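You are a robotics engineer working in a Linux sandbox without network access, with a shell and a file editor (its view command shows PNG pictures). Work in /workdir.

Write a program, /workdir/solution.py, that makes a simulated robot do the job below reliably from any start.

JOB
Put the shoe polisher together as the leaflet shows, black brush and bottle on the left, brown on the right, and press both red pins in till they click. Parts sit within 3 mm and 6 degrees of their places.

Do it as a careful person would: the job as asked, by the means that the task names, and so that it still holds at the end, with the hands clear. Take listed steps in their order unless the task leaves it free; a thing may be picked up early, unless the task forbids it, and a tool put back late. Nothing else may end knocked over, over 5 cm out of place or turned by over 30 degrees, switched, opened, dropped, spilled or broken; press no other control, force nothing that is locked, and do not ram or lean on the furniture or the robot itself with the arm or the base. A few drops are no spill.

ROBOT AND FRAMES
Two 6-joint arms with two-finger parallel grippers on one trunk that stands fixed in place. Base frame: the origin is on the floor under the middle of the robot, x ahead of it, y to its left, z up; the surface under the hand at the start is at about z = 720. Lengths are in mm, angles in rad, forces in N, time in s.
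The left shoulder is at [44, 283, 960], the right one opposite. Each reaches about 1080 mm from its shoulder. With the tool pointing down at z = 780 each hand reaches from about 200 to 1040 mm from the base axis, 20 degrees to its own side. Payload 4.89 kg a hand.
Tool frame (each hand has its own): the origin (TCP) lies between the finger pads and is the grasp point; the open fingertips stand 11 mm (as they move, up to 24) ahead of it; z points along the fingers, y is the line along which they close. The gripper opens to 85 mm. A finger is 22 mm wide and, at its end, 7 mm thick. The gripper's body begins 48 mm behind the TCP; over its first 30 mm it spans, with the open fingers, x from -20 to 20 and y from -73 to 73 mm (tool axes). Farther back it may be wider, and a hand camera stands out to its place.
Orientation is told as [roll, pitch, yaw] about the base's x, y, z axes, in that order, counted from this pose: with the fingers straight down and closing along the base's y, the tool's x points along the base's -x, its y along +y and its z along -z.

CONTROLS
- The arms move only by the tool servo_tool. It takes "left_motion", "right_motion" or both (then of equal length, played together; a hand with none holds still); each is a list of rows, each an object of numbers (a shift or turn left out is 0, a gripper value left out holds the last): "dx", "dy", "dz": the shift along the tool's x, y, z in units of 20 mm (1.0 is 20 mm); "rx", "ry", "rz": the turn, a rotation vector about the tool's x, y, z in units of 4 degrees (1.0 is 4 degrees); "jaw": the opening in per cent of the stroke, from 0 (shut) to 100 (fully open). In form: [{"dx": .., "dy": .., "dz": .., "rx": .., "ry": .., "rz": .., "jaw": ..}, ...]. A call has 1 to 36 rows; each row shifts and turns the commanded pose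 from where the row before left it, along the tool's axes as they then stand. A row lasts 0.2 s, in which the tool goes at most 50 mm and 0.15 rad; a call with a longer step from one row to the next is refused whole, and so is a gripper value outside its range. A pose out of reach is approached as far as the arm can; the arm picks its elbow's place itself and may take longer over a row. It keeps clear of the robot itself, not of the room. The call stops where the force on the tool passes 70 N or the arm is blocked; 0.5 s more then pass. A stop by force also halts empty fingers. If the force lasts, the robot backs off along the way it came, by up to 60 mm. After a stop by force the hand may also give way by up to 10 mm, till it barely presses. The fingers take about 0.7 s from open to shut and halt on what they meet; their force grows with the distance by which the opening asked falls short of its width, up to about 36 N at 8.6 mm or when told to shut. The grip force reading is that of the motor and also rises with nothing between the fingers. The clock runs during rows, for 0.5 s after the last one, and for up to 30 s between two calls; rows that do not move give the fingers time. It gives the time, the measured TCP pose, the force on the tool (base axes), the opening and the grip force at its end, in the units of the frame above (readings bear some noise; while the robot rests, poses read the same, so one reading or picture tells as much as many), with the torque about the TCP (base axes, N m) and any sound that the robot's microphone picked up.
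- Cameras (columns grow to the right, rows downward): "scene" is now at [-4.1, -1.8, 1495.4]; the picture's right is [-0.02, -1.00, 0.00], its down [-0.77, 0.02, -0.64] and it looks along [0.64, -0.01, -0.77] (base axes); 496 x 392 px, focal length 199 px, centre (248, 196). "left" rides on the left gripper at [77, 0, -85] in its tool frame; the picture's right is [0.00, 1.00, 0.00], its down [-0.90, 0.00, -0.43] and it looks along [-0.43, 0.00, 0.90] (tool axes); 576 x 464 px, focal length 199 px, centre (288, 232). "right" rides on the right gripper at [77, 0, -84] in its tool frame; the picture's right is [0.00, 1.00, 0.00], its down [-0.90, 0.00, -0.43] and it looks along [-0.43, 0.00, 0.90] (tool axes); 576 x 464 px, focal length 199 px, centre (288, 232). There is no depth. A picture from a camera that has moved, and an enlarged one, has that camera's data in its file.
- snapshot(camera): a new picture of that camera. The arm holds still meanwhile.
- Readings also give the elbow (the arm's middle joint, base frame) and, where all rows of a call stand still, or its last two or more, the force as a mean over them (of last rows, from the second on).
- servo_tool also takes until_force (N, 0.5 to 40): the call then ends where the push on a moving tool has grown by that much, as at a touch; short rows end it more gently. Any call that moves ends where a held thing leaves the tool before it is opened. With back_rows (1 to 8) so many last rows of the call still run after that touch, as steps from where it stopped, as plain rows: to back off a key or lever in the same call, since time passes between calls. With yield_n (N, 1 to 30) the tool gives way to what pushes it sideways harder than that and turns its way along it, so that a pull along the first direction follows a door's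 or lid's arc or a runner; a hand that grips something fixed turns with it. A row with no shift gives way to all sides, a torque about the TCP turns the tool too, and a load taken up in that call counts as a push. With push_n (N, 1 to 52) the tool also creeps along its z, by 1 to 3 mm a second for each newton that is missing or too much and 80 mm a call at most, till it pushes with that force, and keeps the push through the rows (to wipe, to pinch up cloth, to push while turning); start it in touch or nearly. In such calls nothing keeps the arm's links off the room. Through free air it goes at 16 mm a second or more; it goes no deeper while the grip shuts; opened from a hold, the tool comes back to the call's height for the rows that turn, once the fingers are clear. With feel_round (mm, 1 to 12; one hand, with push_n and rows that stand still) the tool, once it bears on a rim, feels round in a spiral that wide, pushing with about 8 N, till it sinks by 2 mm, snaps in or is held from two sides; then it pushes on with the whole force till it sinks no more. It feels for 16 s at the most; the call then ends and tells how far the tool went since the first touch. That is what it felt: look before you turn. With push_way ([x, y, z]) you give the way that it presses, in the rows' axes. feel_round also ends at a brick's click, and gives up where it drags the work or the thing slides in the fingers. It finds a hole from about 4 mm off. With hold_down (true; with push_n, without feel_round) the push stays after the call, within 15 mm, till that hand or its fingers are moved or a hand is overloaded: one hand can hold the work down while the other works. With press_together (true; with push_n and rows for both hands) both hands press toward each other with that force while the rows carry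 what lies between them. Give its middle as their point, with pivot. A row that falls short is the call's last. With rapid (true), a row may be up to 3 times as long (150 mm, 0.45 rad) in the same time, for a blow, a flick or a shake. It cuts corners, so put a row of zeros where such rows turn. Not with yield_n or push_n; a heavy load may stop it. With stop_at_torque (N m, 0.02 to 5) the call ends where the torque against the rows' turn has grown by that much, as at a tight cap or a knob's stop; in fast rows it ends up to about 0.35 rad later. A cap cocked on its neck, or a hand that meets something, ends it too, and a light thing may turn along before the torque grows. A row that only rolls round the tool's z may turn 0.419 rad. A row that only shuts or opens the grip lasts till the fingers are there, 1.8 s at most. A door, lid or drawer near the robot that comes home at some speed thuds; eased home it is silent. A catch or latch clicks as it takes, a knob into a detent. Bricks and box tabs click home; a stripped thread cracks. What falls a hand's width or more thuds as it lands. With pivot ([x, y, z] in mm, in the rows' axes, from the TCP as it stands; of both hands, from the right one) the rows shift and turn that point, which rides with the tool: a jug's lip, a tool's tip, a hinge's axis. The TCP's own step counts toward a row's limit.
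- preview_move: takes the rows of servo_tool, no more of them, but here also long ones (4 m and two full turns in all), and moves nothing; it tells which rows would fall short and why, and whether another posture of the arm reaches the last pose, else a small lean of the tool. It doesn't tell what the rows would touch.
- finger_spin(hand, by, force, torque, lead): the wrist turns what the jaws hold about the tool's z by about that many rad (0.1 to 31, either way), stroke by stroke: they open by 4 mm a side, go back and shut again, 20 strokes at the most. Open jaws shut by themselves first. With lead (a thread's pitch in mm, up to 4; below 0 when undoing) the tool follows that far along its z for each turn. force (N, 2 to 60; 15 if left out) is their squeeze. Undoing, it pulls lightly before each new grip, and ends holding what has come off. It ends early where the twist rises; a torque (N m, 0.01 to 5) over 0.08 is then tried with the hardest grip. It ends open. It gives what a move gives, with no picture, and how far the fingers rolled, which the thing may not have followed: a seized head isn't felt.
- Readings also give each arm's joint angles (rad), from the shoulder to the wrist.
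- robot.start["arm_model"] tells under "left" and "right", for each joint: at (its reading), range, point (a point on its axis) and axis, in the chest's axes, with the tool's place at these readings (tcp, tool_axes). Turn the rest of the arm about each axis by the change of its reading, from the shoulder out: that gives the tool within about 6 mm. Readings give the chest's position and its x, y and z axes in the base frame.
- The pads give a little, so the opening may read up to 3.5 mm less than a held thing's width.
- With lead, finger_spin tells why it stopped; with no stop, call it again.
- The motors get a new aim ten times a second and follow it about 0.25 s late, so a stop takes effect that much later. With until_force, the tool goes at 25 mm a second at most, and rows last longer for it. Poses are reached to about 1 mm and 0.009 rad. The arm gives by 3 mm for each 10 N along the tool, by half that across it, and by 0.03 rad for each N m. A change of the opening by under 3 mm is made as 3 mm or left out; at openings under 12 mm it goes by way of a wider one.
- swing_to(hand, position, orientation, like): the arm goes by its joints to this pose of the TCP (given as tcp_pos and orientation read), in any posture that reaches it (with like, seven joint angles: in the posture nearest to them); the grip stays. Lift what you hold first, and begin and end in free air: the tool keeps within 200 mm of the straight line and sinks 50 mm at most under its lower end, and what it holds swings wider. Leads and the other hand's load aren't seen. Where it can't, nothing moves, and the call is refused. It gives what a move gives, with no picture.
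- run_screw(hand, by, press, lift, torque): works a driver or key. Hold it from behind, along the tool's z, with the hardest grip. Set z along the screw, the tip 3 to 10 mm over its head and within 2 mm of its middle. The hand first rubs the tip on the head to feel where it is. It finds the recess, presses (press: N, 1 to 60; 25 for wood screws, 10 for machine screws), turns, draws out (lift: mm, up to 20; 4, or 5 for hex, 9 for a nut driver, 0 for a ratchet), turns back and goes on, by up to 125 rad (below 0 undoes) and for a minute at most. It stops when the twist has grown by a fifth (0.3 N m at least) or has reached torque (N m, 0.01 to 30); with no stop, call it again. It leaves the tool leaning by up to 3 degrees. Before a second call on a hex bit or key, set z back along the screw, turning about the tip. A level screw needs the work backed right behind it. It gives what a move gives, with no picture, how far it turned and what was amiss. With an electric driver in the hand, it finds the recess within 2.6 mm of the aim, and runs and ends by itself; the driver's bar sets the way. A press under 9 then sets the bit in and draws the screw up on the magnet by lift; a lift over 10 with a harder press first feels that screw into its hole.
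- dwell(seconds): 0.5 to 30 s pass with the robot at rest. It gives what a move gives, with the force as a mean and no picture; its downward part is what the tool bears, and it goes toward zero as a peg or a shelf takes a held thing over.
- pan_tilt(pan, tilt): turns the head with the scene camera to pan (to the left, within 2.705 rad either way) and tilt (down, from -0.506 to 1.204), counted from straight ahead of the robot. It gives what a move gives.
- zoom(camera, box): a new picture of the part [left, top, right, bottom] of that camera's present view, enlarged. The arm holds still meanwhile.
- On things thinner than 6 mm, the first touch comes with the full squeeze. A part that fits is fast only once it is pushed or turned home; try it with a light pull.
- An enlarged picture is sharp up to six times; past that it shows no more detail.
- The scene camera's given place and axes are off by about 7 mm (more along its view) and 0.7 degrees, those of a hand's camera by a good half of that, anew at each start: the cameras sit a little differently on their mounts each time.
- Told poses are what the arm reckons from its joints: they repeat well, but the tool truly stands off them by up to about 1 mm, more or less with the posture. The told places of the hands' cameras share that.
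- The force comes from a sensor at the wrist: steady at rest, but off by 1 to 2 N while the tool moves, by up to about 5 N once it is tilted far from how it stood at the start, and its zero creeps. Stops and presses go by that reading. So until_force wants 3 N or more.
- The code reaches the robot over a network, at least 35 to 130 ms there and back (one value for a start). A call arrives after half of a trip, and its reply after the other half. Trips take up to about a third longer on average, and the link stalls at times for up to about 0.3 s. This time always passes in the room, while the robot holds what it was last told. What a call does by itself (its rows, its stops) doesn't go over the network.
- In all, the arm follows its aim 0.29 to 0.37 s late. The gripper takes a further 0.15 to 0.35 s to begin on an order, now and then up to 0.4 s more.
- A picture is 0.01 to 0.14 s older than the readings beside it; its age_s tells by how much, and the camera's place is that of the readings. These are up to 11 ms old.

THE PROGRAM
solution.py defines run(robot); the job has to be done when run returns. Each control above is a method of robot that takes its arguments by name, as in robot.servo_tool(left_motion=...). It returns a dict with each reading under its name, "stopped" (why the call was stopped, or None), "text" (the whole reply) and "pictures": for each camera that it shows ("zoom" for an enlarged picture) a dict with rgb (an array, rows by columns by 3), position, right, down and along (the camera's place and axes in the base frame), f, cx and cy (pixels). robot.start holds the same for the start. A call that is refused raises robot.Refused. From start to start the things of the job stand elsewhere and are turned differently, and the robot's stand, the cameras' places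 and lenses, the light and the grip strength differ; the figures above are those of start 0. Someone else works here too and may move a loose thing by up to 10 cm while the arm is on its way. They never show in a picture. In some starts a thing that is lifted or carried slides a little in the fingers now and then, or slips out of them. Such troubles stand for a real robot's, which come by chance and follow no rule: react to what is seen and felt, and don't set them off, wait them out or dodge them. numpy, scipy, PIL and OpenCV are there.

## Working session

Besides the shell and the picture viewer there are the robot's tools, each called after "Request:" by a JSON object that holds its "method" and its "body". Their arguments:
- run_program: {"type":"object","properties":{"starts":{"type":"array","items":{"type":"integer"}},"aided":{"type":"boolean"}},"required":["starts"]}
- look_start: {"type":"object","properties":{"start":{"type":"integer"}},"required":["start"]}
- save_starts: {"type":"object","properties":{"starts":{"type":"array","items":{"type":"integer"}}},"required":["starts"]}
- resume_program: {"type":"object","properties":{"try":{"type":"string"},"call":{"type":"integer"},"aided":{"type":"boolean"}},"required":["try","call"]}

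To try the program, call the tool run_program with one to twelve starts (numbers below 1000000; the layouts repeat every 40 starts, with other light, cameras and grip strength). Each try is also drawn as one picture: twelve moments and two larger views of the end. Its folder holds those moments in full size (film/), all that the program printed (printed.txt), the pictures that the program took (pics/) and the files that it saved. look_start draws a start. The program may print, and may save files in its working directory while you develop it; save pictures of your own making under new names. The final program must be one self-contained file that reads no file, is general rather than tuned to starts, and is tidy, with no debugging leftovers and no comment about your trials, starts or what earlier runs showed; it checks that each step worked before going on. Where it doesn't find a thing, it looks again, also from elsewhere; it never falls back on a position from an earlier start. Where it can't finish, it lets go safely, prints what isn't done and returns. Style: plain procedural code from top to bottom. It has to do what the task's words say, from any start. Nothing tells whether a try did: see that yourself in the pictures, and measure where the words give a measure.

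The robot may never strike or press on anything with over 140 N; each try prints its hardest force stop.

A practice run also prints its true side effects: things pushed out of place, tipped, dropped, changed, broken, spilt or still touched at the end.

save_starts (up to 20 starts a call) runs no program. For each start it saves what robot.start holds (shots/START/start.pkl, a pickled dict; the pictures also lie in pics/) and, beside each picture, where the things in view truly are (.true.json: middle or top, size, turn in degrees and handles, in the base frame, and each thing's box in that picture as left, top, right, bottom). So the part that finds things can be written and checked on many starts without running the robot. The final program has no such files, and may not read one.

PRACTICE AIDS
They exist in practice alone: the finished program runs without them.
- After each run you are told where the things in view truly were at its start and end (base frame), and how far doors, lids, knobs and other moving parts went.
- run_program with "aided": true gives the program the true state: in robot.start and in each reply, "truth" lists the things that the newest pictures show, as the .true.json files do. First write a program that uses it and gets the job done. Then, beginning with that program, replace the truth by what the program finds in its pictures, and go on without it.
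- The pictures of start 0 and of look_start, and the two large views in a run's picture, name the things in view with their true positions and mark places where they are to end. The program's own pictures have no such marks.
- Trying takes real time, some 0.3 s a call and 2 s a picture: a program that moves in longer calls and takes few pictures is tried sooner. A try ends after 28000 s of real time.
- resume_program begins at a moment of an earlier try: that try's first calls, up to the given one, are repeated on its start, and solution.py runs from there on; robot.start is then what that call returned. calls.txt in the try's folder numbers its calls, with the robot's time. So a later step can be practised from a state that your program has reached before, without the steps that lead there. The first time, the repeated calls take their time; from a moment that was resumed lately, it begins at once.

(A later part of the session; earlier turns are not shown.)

Request:
{"method": "run_program", "body": {"starts": [1,3,4,6,7,8,12,14,15,16,18,19], "aided": true}}

```text
start 1: the program ran to its end; ended at 41 s after 28 calls; force stops 0; side effects: none; picture: runs/009_start1/film.png
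truly, at the start (base frame, mm): metal flange middle [685.0, 320.0, 747.0], turned 0.0 degrees; black brush wheel middle [795.0, 365.0, 772.0], turned 0.0 degrees; yellow spacer middle [685.0, 420.0, 742.0], turned 180.0 degrees; felt buff middle [795.0, 432.0, 771.0], turned 1.0 degrees; metal flange middle [685.0, 370.0, 747.0], turned 0.0 degrees; green splash guard middle [541.0, 320.0, 731.0], turned -72.0 degrees; black cream bottle middle [560.0, 209.0, 766.0], turned -65.0 degrees; metal flange middle [685.0, -260.0, 747.0], turned 0.0 degrees; brown brush wheel middle [795.0, -305.0, 772.0], turned 0.0 degrees; yellow spacer middle [685.0, -360.0, 742.0], turned 180.0 degrees; felt buff middle [795.0, -372.0, 771.0], turned 1.0 degrees; metal flange middle [685.0, -310.0, 747.0], turned 0.0 degrees; green splash guard middle [858.0, -109.0, 736.0], turned 12.0 degrees; brown cream bottle middle [573.0, -291.0, 766.0], turned -145.0 degrees; red locking pin middle [598.0, 258.0, 736.0], turned 119.0 degrees; red locking pin middle [586.0, -357.0, 736.0], turned 47.0 degrees
truly, at the end (base frame, mm): metal flange middle [685.0, 320.0, 747.0], turned 0.0 degrees; black brush wheel middle [795.0, 365.0, 772.0], turned 0.0 degrees; yellow spacer middle [685.0, 420.0, 742.0], turned 180.0 degrees; felt buff middle [795.0, 432.0, 771.0], turned 1.0 degrees; metal flange middle [685.0, 370.0, 747.0], turned 0.0 degrees; green splash guard middle [541.0, 320.0, 731.0], turned -72.0 degrees; black cream bottle middle [560.0, 209.0, 766.0], turned -65.0 degrees; metal flange middle [685.0, -260.0, 747.0], turned 0.0 degrees; brown brush wheel middle [795.0, -305.0, 772.0], turned 0.0 degrees; yellow spacer middle [685.0, -360.0, 742.0], turned 180.0 degrees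; felt buff middle [795.0, -372.0, 771.0], turned 1.0 degrees; metal flange middle [685.0, -310.0, 747.0], turned 0.0 degrees; green splash guard middle [858.0, -109.0, 736.0], turned 12.0 degrees; brown cream bottle middle [573.0, -291.0, 766.0], turned -145.0 degrees; red locking pin middle [598.0, 258.0, 736.0], turned 119.0 degrees; red locking pin middle [586.0, -357.0, 736.0], turned 47.0 degrees
unreachable left 3
unreachable right 3
[700.  30. 729.] set()

start 3: the program ran to its end; ended at 41 s after 28 calls; force stops 0; side effects: none; picture: runs/009_start3/film.png
truly, at the start (base frame, mm): metal flange middle [635.0, 320.0, 747.0], turned 0.0 degrees; black brush wheel middle [745.0, 365.0, 772.0], turned 0.0 degrees; yellow spacer middle [635.0, 420.0, 742.0], turned 180.0 degrees; felt buff middle [745.0, 432.0, 771.0], turned 3.0 degrees; metal flange middle [635.0, 370.0, 747.0], turned 0.0 degrees; green splash guard middle [831.0, 45.0, 734.0], turned -5.0 degrees; black cream bottle middle [506.0, 216.0, 766.0], turned 44.0 degrees; metal flange middle [635.0, -260.0, 747.0], turned 0.0 degrees; brown brush wheel middle [745.0, -305.0, 772.0], turned 0.0 degrees; yellow spacer middle [635.0, -360.0, 742.0], turned 180.0 degrees; felt buff middle [745.0, -372.0, 771.0], turned 3.0 degrees; metal flange middle [635.0, -310.0, 747.0], turned 0.0 degrees; green splash guard middle [689.0, -205.0, 736.0], turned -105.0 degrees; brown cream bottle middle [558.0, -266.0, 766.0], turned -129.0 degrees; red locking pin middle [445.0, 304.0, 738.0], turned -162.0 degrees; red locking pin middle [573.0, -393.0, 736.0], turned 158.0 degrees
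truly, at the end (base frame, mm): metal flange middle [635.0, 320.0, 747.0], turned 0.0 degrees; black brush wheel middle [745.0, 365.0, 772.0], turned 0.0 degrees; yellow spacer middle [635.0, 420.0, 742.0], turned 180.0 degrees; felt buff middle [745.0, 432.0, 771.0], turned 3.0 degrees; metal flange middle [635.0, 370.0, 747.0], turned 0.0 degrees; green splash guard middle [831.0, 45.0, 734.0], turned -5.0 degrees; black cream bottle middle [506.0, 216.0, 766.0], turned 44.0 degrees; metal flange middle [635.0, -260.0, 747.0], turned 0.0 degrees; brown brush wheel middle [745.0, -305.0, 772.0], turned 0.0 degrees; yellow spacer middle [635.0, -360.0, 742.0], turned 180.0 degrees; felt buff middle [745.0, -372.0, 771.0], turned 3.0 degrees; metal flange middle [635.0, -310.0, 747.0], turned 0.0 degrees; green splash guard middle [689.0, -205.0, 736.0], turned -105.0 degrees; brown cream bottle middle [558.0, -266.0, 766.0], turned -129.0 degrees; red locking pin middle [445.0, 304.0, 738.0], turned -162.0 degrees; red locking pin middle [573.0, -393.0, 736.0], turned 158.0 degrees
unreachable left 3
unreachable right 3
[650.  30. 729.] set()

start 4: the program ran to its end; ended at 42 s after 28 calls; force stops 0; side effects: none; picture: runs/009_start4/film.png
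truly, at the start (base frame, mm): metal flange middle [585.0, 320.0, 747.0], turned 0.0 degrees; black brush wheel middle [695.0, 365.0, 772.0], turned 0.0 degrees; yellow spacer middle [585.0, 420.0, 742.0], turned 180.0 degrees; felt buff middle [695.0, 432.0, 771.0], turned 0.0 degrees; metal flange middle [585.0, 370.0, 747.0], turned 0.0 degrees; green splash guard middle [624.0, 272.0, 736.0], turned -75.0 degrees; black cream bottle middle [448.0, 237.0, 766.0], turned 75.0 degrees; metal flange middle [585.0, -262.0, 748.0], turned 90.0 degrees; brown brush wheel middle [695.0, -305.0, 772.0], turned 0.0 degrees; yellow spacer middle [585.0, -360.0, 742.0], turned 180.0 degrees; felt buff middle [695.0, -372.0, 771.0], turned 0.0 degrees; metal flange middle [585.0, -310.0, 747.0], turned 0.0 degrees; green splash guard middle [639.0, -211.0, 750.0], turned -76.0 degrees; brown cream bottle middle [526.0, -246.0, 766.0], turned -4.0 degrees; red locking pin middle [411.0, 348.0, 736.0], turned -81.0 degrees; red locking pin middle [537.0, -354.0, 736.0], turned 40.0 degrees
truly, at the end (base frame, mm): metal flange middle [585.0, 320.0, 747.0], turned 0.0 degrees; black brush wheel middle [695.0, 365.0, 772.0], turned 0.0 degrees; yellow spacer middle [585.0, 420.0, 742.0], turned 180.0 degrees; felt buff middle [695.0, 432.0, 771.0], turned 0.0 degrees; metal flange middle [585.0, 370.0, 747.0], turned 0.0 degrees; green splash guard middle [624.0, 272.0, 736.0], turned -75.0 degrees; black cream bottle middle [448.0, 237.0, 766.0], turned 75.0 degrees; metal flange middle [585.0, -262.0, 748.0], turned 90.0 degrees; brown brush wheel middle [695.0, -305.0, 772.0], turned 0.0 degrees; yellow spacer middle [585.0, -360.0, 742.0], turned 180.0 degrees;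 felt buff middle [695.0, -372.0, 771.0], turned 0.0 degrees; metal flange middle [585.0, -310.0, 747.0], turned 0.0 degrees; green splash guard middle [639.0, -211.0, 750.0], turned -76.0 degrees; brown cream bottle middle [526.0, -246.0, 766.0], turned -4.0 degrees; red locking pin middle [411.0, 348.0, 736.0], turned -81.0 degrees; red locking pin middle [537.0, -354.0, 736.0], turned 40.0 degrees
unreachable left 3
unreachable right 3
[600.  30. 729.] set()

start 6: the program ran to its end; ended at 50 s after 30 calls; force stops 0; side effects: none; picture: runs/009_start6/film.png
truly, at the start (base frame, mm): metal flange middle [635.0, 220.0, 747.0], turned 0.0 degrees; black brush wheel middle [745.0, 265.0, 772.0], turned 0.0 degrees; yellow spacer middle [635.0, 320.0, 742.0], turned 180.0 degrees; felt buff middle [745.0, 332.0, 771.0], turned -1.0 degrees; metal flange middle [635.0, 270.0, 747.0], turned 0.0 degrees; green splash guard middle [844.0, 156.0, 733.0], turned 173.0 degrees; black cream bottle middle [537.0, 201.0, 766.0], turned -115.0 degrees; metal flange middle [635.0, -360.0, 747.0], turned 0.0 degrees; brown brush wheel middle [745.0, -405.0, 772.0], turned 0.0 degrees; yellow spacer middle [635.0, -460.0, 742.0], turned 180.0 degrees; felt buff middle [745.0, -472.0, 771.0], turned -1.0 degrees; metal flange middle [635.0, -410.0, 747.0], turned 0.0 degrees; green splash guard middle [815.0, -151.0, 737.0], turned 24.0 degrees; brown cream bottle middle [545.0, -353.0, 766.0], turned -64.0 degrees; red locking pin middle [478.0, 232.0, 736.0], turned -53.0 degrees; red locking pin middle [514.0, -544.0, 727.0], turned -66.0 degrees
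truly, at the end (base frame, mm): metal flange middle [635.0, 220.0, 747.0], turned 0.0 degrees; black brush wheel middle [745.0, 265.0, 772.0], turned 0.0 degrees; yellow spacer middle [635.0, 320.0, 742.0], turned 180.0 degrees; felt buff middle [745.0, 332.0, 771.0], turned -1.0 degrees; metal flange middle [635.0, 270.0, 747.0], turned 0.0 degrees; green splash guard middle [844.0, 156.0, 733.0], turned 173.0 degrees; black cream bottle middle [537.0, 201.0, 766.0], turned -115.0 degrees; metal flange middle [635.0, -360.0, 747.0], turned 0.0 degrees; brown brush wheel middle [745.0, -405.0, 772.0], turned 0.0 degrees; yellow spacer middle [635.0, -460.0, 742.0], turned 180.0 degrees; felt buff middle [745.0, -472.0, 771.0], turned -1.0 degrees; metal flange middle [635.0, -410.0, 747.0], turned 0.0 degrees; green splash guard middle [815.0, -151.0, 737.0], turned 24.0 degrees; brown cream bottle middle [545.0, -353.0, 766.0], turned -64.0 degrees; red locking pin middle [478.0, 232.0, 736.0], turned -53.0 degrees; red locking pin middle [514.0, -544.0, 727.0], turned -66.0 degrees
unreachable left 3
[650. -70. 729.] set()

start 7: the program ran to its end; ended at 48 s after 30 calls; force stops 0; side effects: none; picture: runs/009_start7/film.png
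truly, at the start (base frame, mm): metal flange middle [735.0, 170.0, 747.0], turned 0.0 degrees; black brush wheel middle [845.0, 215.0, 772.0], turned 0.0 degrees; yellow spacer middle [735.0, 270.0, 742.0], turned 180.0 degrees; felt buff middle [845.0, 282.0, 771.0], turned 1.0 degrees; metal flange middle [735.0, 220.0, 747.0], turned 0.0 degrees; green splash guard middle [904.0, -41.0, 732.0], turned -130.0 degrees; black cream bottle middle [566.0, 149.0, 766.0], turned 123.0 degrees; metal flange middle [735.0, -410.0, 747.0], turned 0.0 degrees; brown brush wheel middle [845.0, -455.0, 772.0], turned -5.0 degrees; yellow spacer middle [735.0, -510.0, 742.0], turned 180.0 degrees; felt buff middle [845.0, -522.0, 771.0], turned 1.0 degrees; metal flange middle [735.0, -460.0, 747.0], turned 0.0 degrees; green splash guard middle [847.0, -370.0, 744.0], turned 29.0 degrees; brown cream bottle middle [628.0, -332.0, 766.0], turned 34.0 degrees; red locking pin middle [601.0, 270.0, 736.0], turned 40.0 degrees; red locking pin middle [619.0, -506.0, 736.0], turned 54.0 degrees
truly, at the end (base frame, mm): metal flange middle [735.0, 170.0, 747.0], turned 0.0 degrees; black brush wheel middle [845.0, 215.0, 772.0], turned 0.0 degrees; yellow spacer middle [735.0, 270.0, 742.0], turned 180.0 degrees; felt buff middle [845.0, 282.0, 771.0], turned 1.0 degrees; metal flange middle [735.0, 220.0, 747.0], turned 0.0 degrees; green splash guard middle [904.0, -41.0, 732.0], turned -130.0 degrees; black cream bottle middle [566.0, 149.0, 766.0], turned 123.0 degrees; metal flange middle [735.0, -410.0, 747.0], turned 0.0 degrees; brown brush wheel middle [845.0, -455.0, 772.0], turned -5.0 degrees; yellow spacer middle [735.0, -510.0, 742.0], turned 180.0 degrees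; felt buff middle [845.0, -522.0, 771.0], turned 1.0 degrees; metal flange middle [735.0, -460.0, 747.0], turned 0.0 degrees; green splash guard middle [847.0, -370.0, 744.0], turned 29.0 degrees; brown cream bottle middle [628.0, -332.0, 766.0], turned 34.0 degrees; red locking pin middle [601.0, 270.0, 736.0], turned 40.0 degrees; red locking pin middle [619.0, -506.0, 736.0], turned 54.0 degrees
unreachable left 3
[ 750. -120.  729.] set()

start 8: the program ran to its end; ended at 47 s after 30 calls; force stops 0; side effects: none; picture: runs/009_start8/film.png
truly, at the start (base frame, mm): metal flange middle [685.0, 170.0, 747.0], turned 0.0 degrees; black brush wheel middle [795.0, 215.0, 772.0], turned 0.0 degrees; yellow spacer middle [686.0, 271.0, 742.0], turned 180.0 degrees; felt buff middle [795.0, 282.0, 771.0], turned -1.0 degrees; metal flange middle [685.0, 220.0, 747.0], turned 0.0 degrees; green splash guard middle [599.0, 257.0, 736.0], turned 117.0 degrees; black cream bottle middle [520.0, 13.0, 766.0], turned 133.0 degrees; metal flange middle [685.0, -410.0, 747.0], turned 0.0 degrees; brown brush wheel middle [795.0, -455.0, 772.0], turned 0.0 degrees; yellow spacer middle [685.0, -510.0, 742.0], turned 180.0 degrees; felt buff middle [795.0, -522.0, 771.0], turned -1.0 degrees; metal flange middle [685.0, -460.0, 747.0], turned 0.0 degrees; green splash guard middle [827.0, -371.0, 731.0], turned 85.0 degrees; brown cream bottle middle [559.0, -410.0, 766.0], turned 84.0 degrees; red locking pin middle [550.0, 172.0, 736.0], turned -135.0 degrees; red locking pin middle [599.0, -556.0, 736.0], turned 98.0 degrees
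truly, at the end (base frame, mm): metal flange middle [685.0, 170.0, 747.0], turned 0.0 degrees; black brush wheel middle [795.0, 215.0, 772.0], turned 0.0 degrees; yellow spacer middle [686.0, 271.0, 742.0], turned 180.0 degrees; felt buff middle [795.0, 282.0, 771.0], turned -1.0 degrees; metal flange middle [685.0, 220.0, 747.0], turned 0.0 degrees; green splash guard middle [599.0, 257.0, 736.0], turned 117.0 degrees; black cream bottle middle [520.0, 13.0, 766.0], turned 133.0 degrees; metal flange middle [685.0, -410.0, 747.0], turned 0.0 degrees; brown brush wheel middle [795.0, -455.0, 772.0], turned 0.0 degrees; yellow spacer middle [685.0, -510.0, 742.0], turned 180.0 degrees; felt buff middle [795.0, -522.0, 771.0], turned -1.0 degrees; metal flange middle [685.0, -460.0, 747.0], turned 0.0 degrees; green splash guard middle [827.0, -371.0, 731.0], turned 85.0 degrees; brown cream bottle middle [559.0, -410.0, 766.0], turned 84.0 degrees; red locking pin middle [550.0, 172.0, 736.0], turned -135.0 degrees; red locking pin middle [599.0, -556.0, 736.0], turned 98.0 degrees
unreachable left 3
[ 700.5 -119.5  729. ] set()

start 12: the program ran to its end; ended at 47 s after 30 calls; force stops 0; side effects: none; picture: runs/009_start12/film.png
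truly, at the start (base frame, mm): metal flange middle [585.0, 220.0, 747.0], turned 0.0 degrees; black brush wheel middle [695.0, 265.0, 772.0], turned 0.0 degrees; yellow spacer middle [585.0, 320.0, 742.0], turned 180.0 degrees; felt buff middle [695.0, 332.0, 771.0], turned 1.0 degrees; metal flange middle [585.0, 270.0, 747.0], turned 0.0 degrees; green splash guard middle [831.0, 9.0, 752.0], turned 90.0 degrees; black cream bottle middle [536.0, 175.0, 766.0], turned 27.0 degrees; metal flange middle [585.0, -360.0, 747.0], turned 0.0 degrees; brown brush wheel middle [695.0, -405.0, 772.0], turned 0.0 degrees; yellow spacer middle [585.0, -460.0, 742.0], turned 180.0 degrees; felt buff middle [695.0, -472.0, 771.0], turned 1.0 degrees; metal flange middle [585.0, -410.0, 747.0], turned 0.0 degrees; green splash guard middle [783.0, -283.0, 734.0], turned 29.0 degrees; brown cream bottle middle [473.0, -313.0, 766.0], turned -34.0 degrees; red locking pin middle [554.0, 354.0, 736.0], turned -6.0 degrees; red locking pin middle [547.0, -342.0, 736.0], turned 29.0 degrees
truly, at the end (base frame, mm): metal flange middle [585.0, 220.0, 747.0], turned 0.0 degrees; black brush wheel middle [695.0, 265.0, 772.0], turned 0.0 degrees; yellow spacer middle [585.0, 320.0, 742.0], turned 180.0 degrees; felt buff middle [695.0, 332.0, 771.0], turned 1.0 degrees; metal flange middle [585.0, 270.0, 747.0], turned 0.0 degrees; green splash guard middle [831.0, 9.0, 752.0], turned 90.0 degrees; black cream bottle middle [536.0, 175.0, 766.0], turned 27.0 degrees; metal flange middle [585.0, -360.0, 747.0], turned 0.0 degrees; brown brush wheel middle [695.0, -405.0, 772.0], turned 0.0 degrees; yellow spacer middle [585.0, -460.0, 742.0], turned 180.0 degrees; felt buff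 middle [695.0, -472.0, 771.0], turned 1.0 degrees; metal flange middle [585.0, -410.0, 747.0], turned 0.0 degrees; green splash guard middle [783.0, -283.0, 734.0], turned 29.0 degrees; brown cream bottle middle [473.0, -313.0, 766.0], turned -34.0 degrees; red locking pin middle [554.0, 354.0, 736.0], turned -6.0 degrees; red locking pin middle [547.0, -342.0, 736.0], turned 29.0 degrees
unreachable left 3
[600. -70. 729.] set()

start 14: the program ran to its end; ended at 48 s after 30 calls; force stops 0; side effects: none; picture: runs/009_start14/film.png
truly, at the start (base frame, mm): metal flange middle [785.0, 370.0, 747.0], turned 0.0 degrees; black brush wheel middle [895.0, 415.0, 772.0], turned 0.0 degrees; yellow spacer middle [785.0, 470.0, 742.0], turned 180.0 degrees; felt buff middle [895.0, 482.0, 771.0], turned 2.0 degrees; metal flange middle [785.0, 420.0, 747.0], turned 0.0 degrees; green splash guard middle [651.0, 100.0, 736.0], turned 27.0 degrees; black cream bottle middle [755.0, 303.0, 766.0], turned 85.0 degrees; metal flange middle [785.0, -210.0, 747.0], turned 0.0 degrees; brown brush wheel middle [895.0, -255.0, 772.0], turned 0.0 degrees; yellow spacer middle [785.0, -310.0, 742.0], turned 180.0 degrees; felt buff middle [895.0, -322.0, 771.0], turned 2.0 degrees; metal flange middle [785.0, -260.0, 747.0], turned 0.0 degrees; green splash guard middle [953.0, -127.0, 745.0], turned 9.0 degrees; brown cream bottle middle [740.0, -174.0, 766.0], turned -93.0 degrees; red locking pin middle [729.0, 378.0, 736.0], turned -136.0 degrees; red locking pin middle [683.0, -251.0, 736.0], turned 149.0 degrees
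truly, at the end (base frame, mm): metal flange middle [785.0, 370.0, 747.0], turned 0.0 degrees; black brush wheel middle [895.0, 415.0, 772.0], turned 0.0 degrees; yellow spacer middle [785.0, 470.0, 742.0], turned 180.0 degrees; felt buff middle [895.0, 482.0, 771.0], turned 2.0 degrees; metal flange middle [785.0, 420.0, 747.0], turned 0.0 degrees; green splash guard middle [651.0, 100.0, 736.0], turned 27.0 degrees; black cream bottle middle [755.0, 303.0, 766.0], turned 85.0 degrees; metal flange middle [785.0, -210.0, 747.0], turned 0.0 degrees; brown brush wheel middle [895.0, -255.0, 772.0], turned 0.0 degrees; yellow spacer middle [785.0, -310.0, 742.0], turned 180.0 degrees; felt buff middle [895.0, -322.0, 771.0], turned 2.0 degrees; metal flange middle [785.0, -260.0, 747.0], turned 0.0 degrees; green splash guard middle [953.0, -127.0, 745.0], turned 9.0 degrees; brown cream bottle middle [740.0, -174.0, 766.0], turned -93.0 degrees; red locking pin middle [729.0, 378.0, 736.0], turned -136.0 degrees; red locking pin middle [683.0, -251.0, 736.0], turned 149.0 degrees
unreachable right 3
[800.  80. 729.] set()

start 15: the program ran to its end; ended at 43 s after 28 calls; force stops 0; side effects: none; picture: runs/009_start15/film.png
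truly, at the start (base frame, mm): metal flange middle [685.0, 320.0, 747.0], turned 0.0 degrees; black brush wheel middle [795.0, 365.0, 772.0], turned 0.0 degrees; yellow spacer middle [685.0, 420.0, 742.0], turned 180.0 degrees; felt buff middle [795.0, 432.0, 771.0], turned 1.0 degrees; metal flange middle [685.0, 370.0, 747.0], turned 0.0 degrees; green splash guard middle [886.0, 94.0, 731.0], turned 151.0 degrees; black cream bottle middle [535.0, 261.0, 766.0], turned 87.0 degrees; metal flange middle [685.0, -260.0, 747.0], turned 0.0 degrees; brown brush wheel middle [795.0, -305.0, 772.0], turned 0.0 degrees; yellow spacer middle [685.0, -360.0, 742.0], turned 180.0 degrees; felt buff middle [795.0, -372.0, 771.0], turned 1.0 degrees; metal flange middle [685.0, -310.0, 747.0], turned 0.0 degrees; green splash guard middle [684.0, -161.0, 774.0], turned -178.0 degrees; brown cream bottle middle [557.0, -222.0, 766.0], turned -131.0 degrees; red locking pin middle [544.0, 304.0, 736.0], turned -65.0 degrees; red locking pin middle [649.0, -345.0, 736.0], turned -48.0 degrees
truly, at the end (base frame, mm): metal flange middle [685.0, 320.0, 747.0], turned 0.0 degrees; black brush wheel middle [795.0, 365.0, 772.0], turned 0.0 degrees; yellow spacer middle [685.0, 420.0, 742.0], turned 180.0 degrees; felt buff middle [795.0, 432.0, 771.0], turned 1.0 degrees; metal flange middle [685.0, 370.0, 747.0], turned 0.0 degrees; green splash guard middle [886.0, 94.0, 731.0], turned 151.0 degrees; black cream bottle middle [535.0, 261.0, 766.0], turned 87.0 degrees; metal flange middle [685.0, -260.0, 747.0], turned 0.0 degrees; brown brush wheel middle [795.0, -305.0, 772.0], turned 0.0 degrees; yellow spacer middle [685.0, -360.0, 742.0], turned 180.0 degrees;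 felt buff middle [795.0, -372.0, 771.0], turned 1.0 degrees; metal flange middle [685.0, -310.0, 747.0], turned 0.0 degrees; green splash guard middle [684.0, -161.0, 774.0], turned -178.0 degrees; brown cream bottle middle [557.0, -222.0, 766.0], turned -131.0 degrees; red locking pin middle [544.0, 304.0, 736.0], turned -65.0 degrees; red locking pin middle [649.0, -345.0, 736.0], turned -48.0 degrees
unreachable left 3
unreachable right 3
[700.  30. 729.] set()

start 16: the program ran to its end; ended at 49 s after 30 calls; force stops 0; side effects: none; picture: runs/009_start16/film.png
truly, at the start (base frame, mm): metal flange middle [735.0, 317.0, 748.0], turned 90.0 degrees; black brush wheel middle [845.0, 365.0, 772.0], turned -1.0 degrees; yellow spacer middle [735.0, 420.0, 742.0], turned 180.0 degrees; felt buff middle [845.0, 432.0, 771.0], turned -1.0 degrees; metal flange middle [735.0, 372.0, 748.0], turned -90.0 degrees; green splash guard middle [776.0, 308.0, 741.0], turned -148.0 degrees; black cream bottle middle [599.0, 350.0, 766.0], turned -2.0 degrees; metal flange middle [735.0, -260.0, 747.0], turned 0.0 degrees; brown brush wheel middle [845.0, -305.0, 772.0], turned 0.0 degrees; yellow spacer middle [735.0, -360.0, 742.0], turned 180.0 degrees; felt buff middle [845.0, -372.0, 771.0], turned -1.0 degrees; metal flange middle [735.0, -310.0, 747.0], turned 0.0 degrees; green splash guard middle [869.0, -213.0, 789.0], turned -90.0 degrees; brown cream bottle middle [635.0, -237.0, 766.0], turned 178.0 degrees; red locking pin middle [693.0, 368.0, 736.0], turned -62.0 degrees; red locking pin middle [688.0, -324.0, 736.0], turned 45.0 degrees
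truly, at the end (base frame, mm): metal flange middle [735.0, 317.0, 748.0], turned 90.0 degrees; black brush wheel middle [845.0, 365.0, 772.0], turned -1.0 degrees; yellow spacer middle [735.0, 420.0, 742.0], turned 180.0 degrees; felt buff middle [845.0, 432.0, 771.0], turned -1.0 degrees; metal flange middle [735.0, 372.0, 748.0], turned -90.0 degrees; green splash guard middle [776.0, 308.0, 741.0], turned -148.0 degrees; black cream bottle middle [599.0, 350.0, 766.0], turned -2.0 degrees; metal flange middle [735.0, -260.0, 747.0], turned 0.0 degrees; brown brush wheel middle [845.0, -305.0, 772.0], turned 0.0 degrees; yellow spacer middle [735.0, -360.0, 742.0], turned 180.0 degrees; felt buff middle [845.0, -372.0, 771.0], turned -1.0 degrees; metal flange middle [735.0, -310.0, 747.0], turned 0.0 degrees; green splash guard middle [869.0, -213.0, 789.0], turned -90.0 degrees; brown cream bottle middle [635.0, -237.0, 766.0], turned 178.0 degrees; red locking pin middle [693.0, 368.0, 736.0], turned -62.0 degrees; red locking pin middle [688.0, -324.0, 736.0], turned 45.0 degrees
unreachable right 3
[750.  30. 729.] set()

start 18: the program ran to its end; ended at 47 s after 30 calls; force stops 0; side effects: none; picture: runs/009_start18/film.png
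truly, at the start (base frame, mm): metal flange middle [635.0, 170.0, 747.0], turned 0.0 degrees; black brush wheel middle [745.0, 215.0, 772.0], turned 0.0 degrees; yellow spacer middle [635.0, 270.0, 742.0], turned 180.0 degrees; felt buff middle [745.0, 282.0, 771.0], turned 2.0 degrees; metal flange middle [635.0, 220.0, 747.0], turned 0.0 degrees; green splash guard middle [789.0, -88.0, 739.0], turned -127.0 degrees; black cream bottle middle [480.0, 63.0, 766.0], turned 156.0 degrees; metal flange middle [635.0, -410.0, 747.0], turned 0.0 degrees; brown brush wheel middle [745.0, -455.0, 772.0], turned 0.0 degrees; yellow spacer middle [635.0, -510.0, 742.0], turned 180.0 degrees; felt buff middle [745.0, -522.0, 771.0], turned 2.0 degrees; metal flange middle [635.0, -460.0, 747.0], turned 0.0 degrees; green splash guard middle [763.0, -359.0, 739.0], turned -175.0 degrees; brown cream bottle middle [527.0, -413.0, 766.0], turned 1.0 degrees; red locking pin middle [547.0, 252.0, 736.0], turned 98.0 degrees; red locking pin middle [587.0, -471.0, 736.0], turned 83.0 degrees
truly, at the end (base frame, mm): metal flange middle [635.0, 170.0, 747.0], turned 0.0 degrees; black brush wheel middle [745.0, 215.0, 772.0], turned 0.0 degrees; yellow spacer middle [635.0, 270.0, 742.0], turned 180.0 degrees; felt buff middle [745.0, 282.0, 771.0], turned 2.0 degrees; metal flange middle [635.0, 220.0, 747.0], turned 0.0 degrees; green splash guard middle [789.0, -88.0, 739.0], turned -127.0 degrees; black cream bottle middle [480.0, 63.0, 766.0], turned 156.0 degrees; metal flange middle [635.0, -410.0, 747.0], turned 0.0 degrees; brown brush wheel middle [745.0, -455.0, 772.0], turned 0.0 degrees; yellow spacer middle [635.0, -510.0, 742.0], turned 180.0 degrees; felt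 buff middle [745.0, -522.0, 771.0], turned 2.0 degrees; metal flange middle [635.0, -460.0, 747.0], turned 0.0 degrees; green splash guard middle [763.0, -359.0, 739.0], turned -175.0 degrees; brown cream bottle middle [527.0, -413.0, 766.0], turned 1.0 degrees; red locking pin middle [547.0, 252.0, 736.0], turned 98.0 degrees; red locking pin middle [587.0, -471.0, 736.0], turned 83.0 degrees
unreachable left 3
[ 650. -120.  729.] set()

start 19: the program ran to its end; ended at 49 s after 30 calls; force stops 0; side effects: none; picture: runs/009_start19/film.png
truly, at the start (base frame, mm): metal flange middle [785.0, 270.0, 747.0], turned 0.0 degrees; black brush wheel middle [895.0, 315.0, 772.0], turned 0.0 degrees; yellow spacer middle [785.0, 370.0, 742.0], turned 180.0 degrees; felt buff middle [895.0, 382.0, 771.0], turned 2.0 degrees; metal flange middle [785.0, 320.0, 747.0], turned 0.0 degrees; green splash guard middle [987.0, 66.0, 731.0], turned 107.0 degrees; black cream bottle middle [671.0, 186.0, 766.0], turned -163.0 degrees; metal flange middle [785.0, -310.0, 747.0], turned 0.0 degrees; brown brush wheel middle [895.0, -355.0, 772.0], turned 0.0 degrees; yellow spacer middle [785.0, -410.0, 742.0], turned 180.0 degrees; felt buff middle [895.0, -422.0, 771.0], turned 2.0 degrees; metal flange middle [785.0, -360.0, 747.0], turned 0.0 degrees; green splash guard middle [919.0, -263.0, 789.0], turned -90.0 degrees; brown cream bottle middle [663.0, -288.0, 766.0], turned -97.0 degrees; red locking pin middle [643.0, 250.0, 736.0], turned 90.0 degrees; red locking pin middle [669.0, -427.0, 736.0], turned -33.0 degrees
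truly, at the end (base frame, mm): metal flange middle [785.0, 270.0, 747.0], turned 0.0 degrees; black brush wheel middle [895.0, 315.0, 772.0], turned 0.0 degrees; yellow spacer middle [785.0, 370.0, 742.0], turned 180.0 degrees; felt buff middle [895.0, 382.0, 771.0], turned 2.0 degrees; metal flange middle [785.0, 320.0, 747.0], turned 0.0 degrees; green splash guard middle [987.0, 66.0, 731.0], turned 107.0 degrees; black cream bottle middle [671.0, 186.0, 766.0], turned -163.0 degrees; metal flange middle [785.0, -310.0, 747.0], turned 0.0 degrees; brown brush wheel middle [895.0, -355.0, 772.0], turned 0.0 degrees; yellow spacer middle [785.0, -410.0, 742.0], turned 180.0 degrees; felt buff middle [895.0, -422.0, 771.0], turned 2.0 degrees; metal flange middle [785.0, -360.0, 747.0], turned 0.0 degrees; green splash guard middle [919.0, -263.0, 789.0], turned -90.0 degrees; brown cream bottle middle [663.0, -288.0, 766.0], turned -97.0 degrees; red locking pin middle [643.0, 250.0, 736.0], turned 90.0 degrees; red locking pin middle [669.0, -427.0, 736.0], turned -33.0 degrees
unreachable left 3
[800. -20. 729.] set()
```

```bash
ls /workdir/runs
```

```text
002_start0
003_start0
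004_start0
005_start0
006_start0
007_start2
008_start2
009_start1
009_start12
009_start14
009_start15
009_start16
009_start18
009_start19
009_start3
009_start4
009_start6
009_start7
009_start8
```

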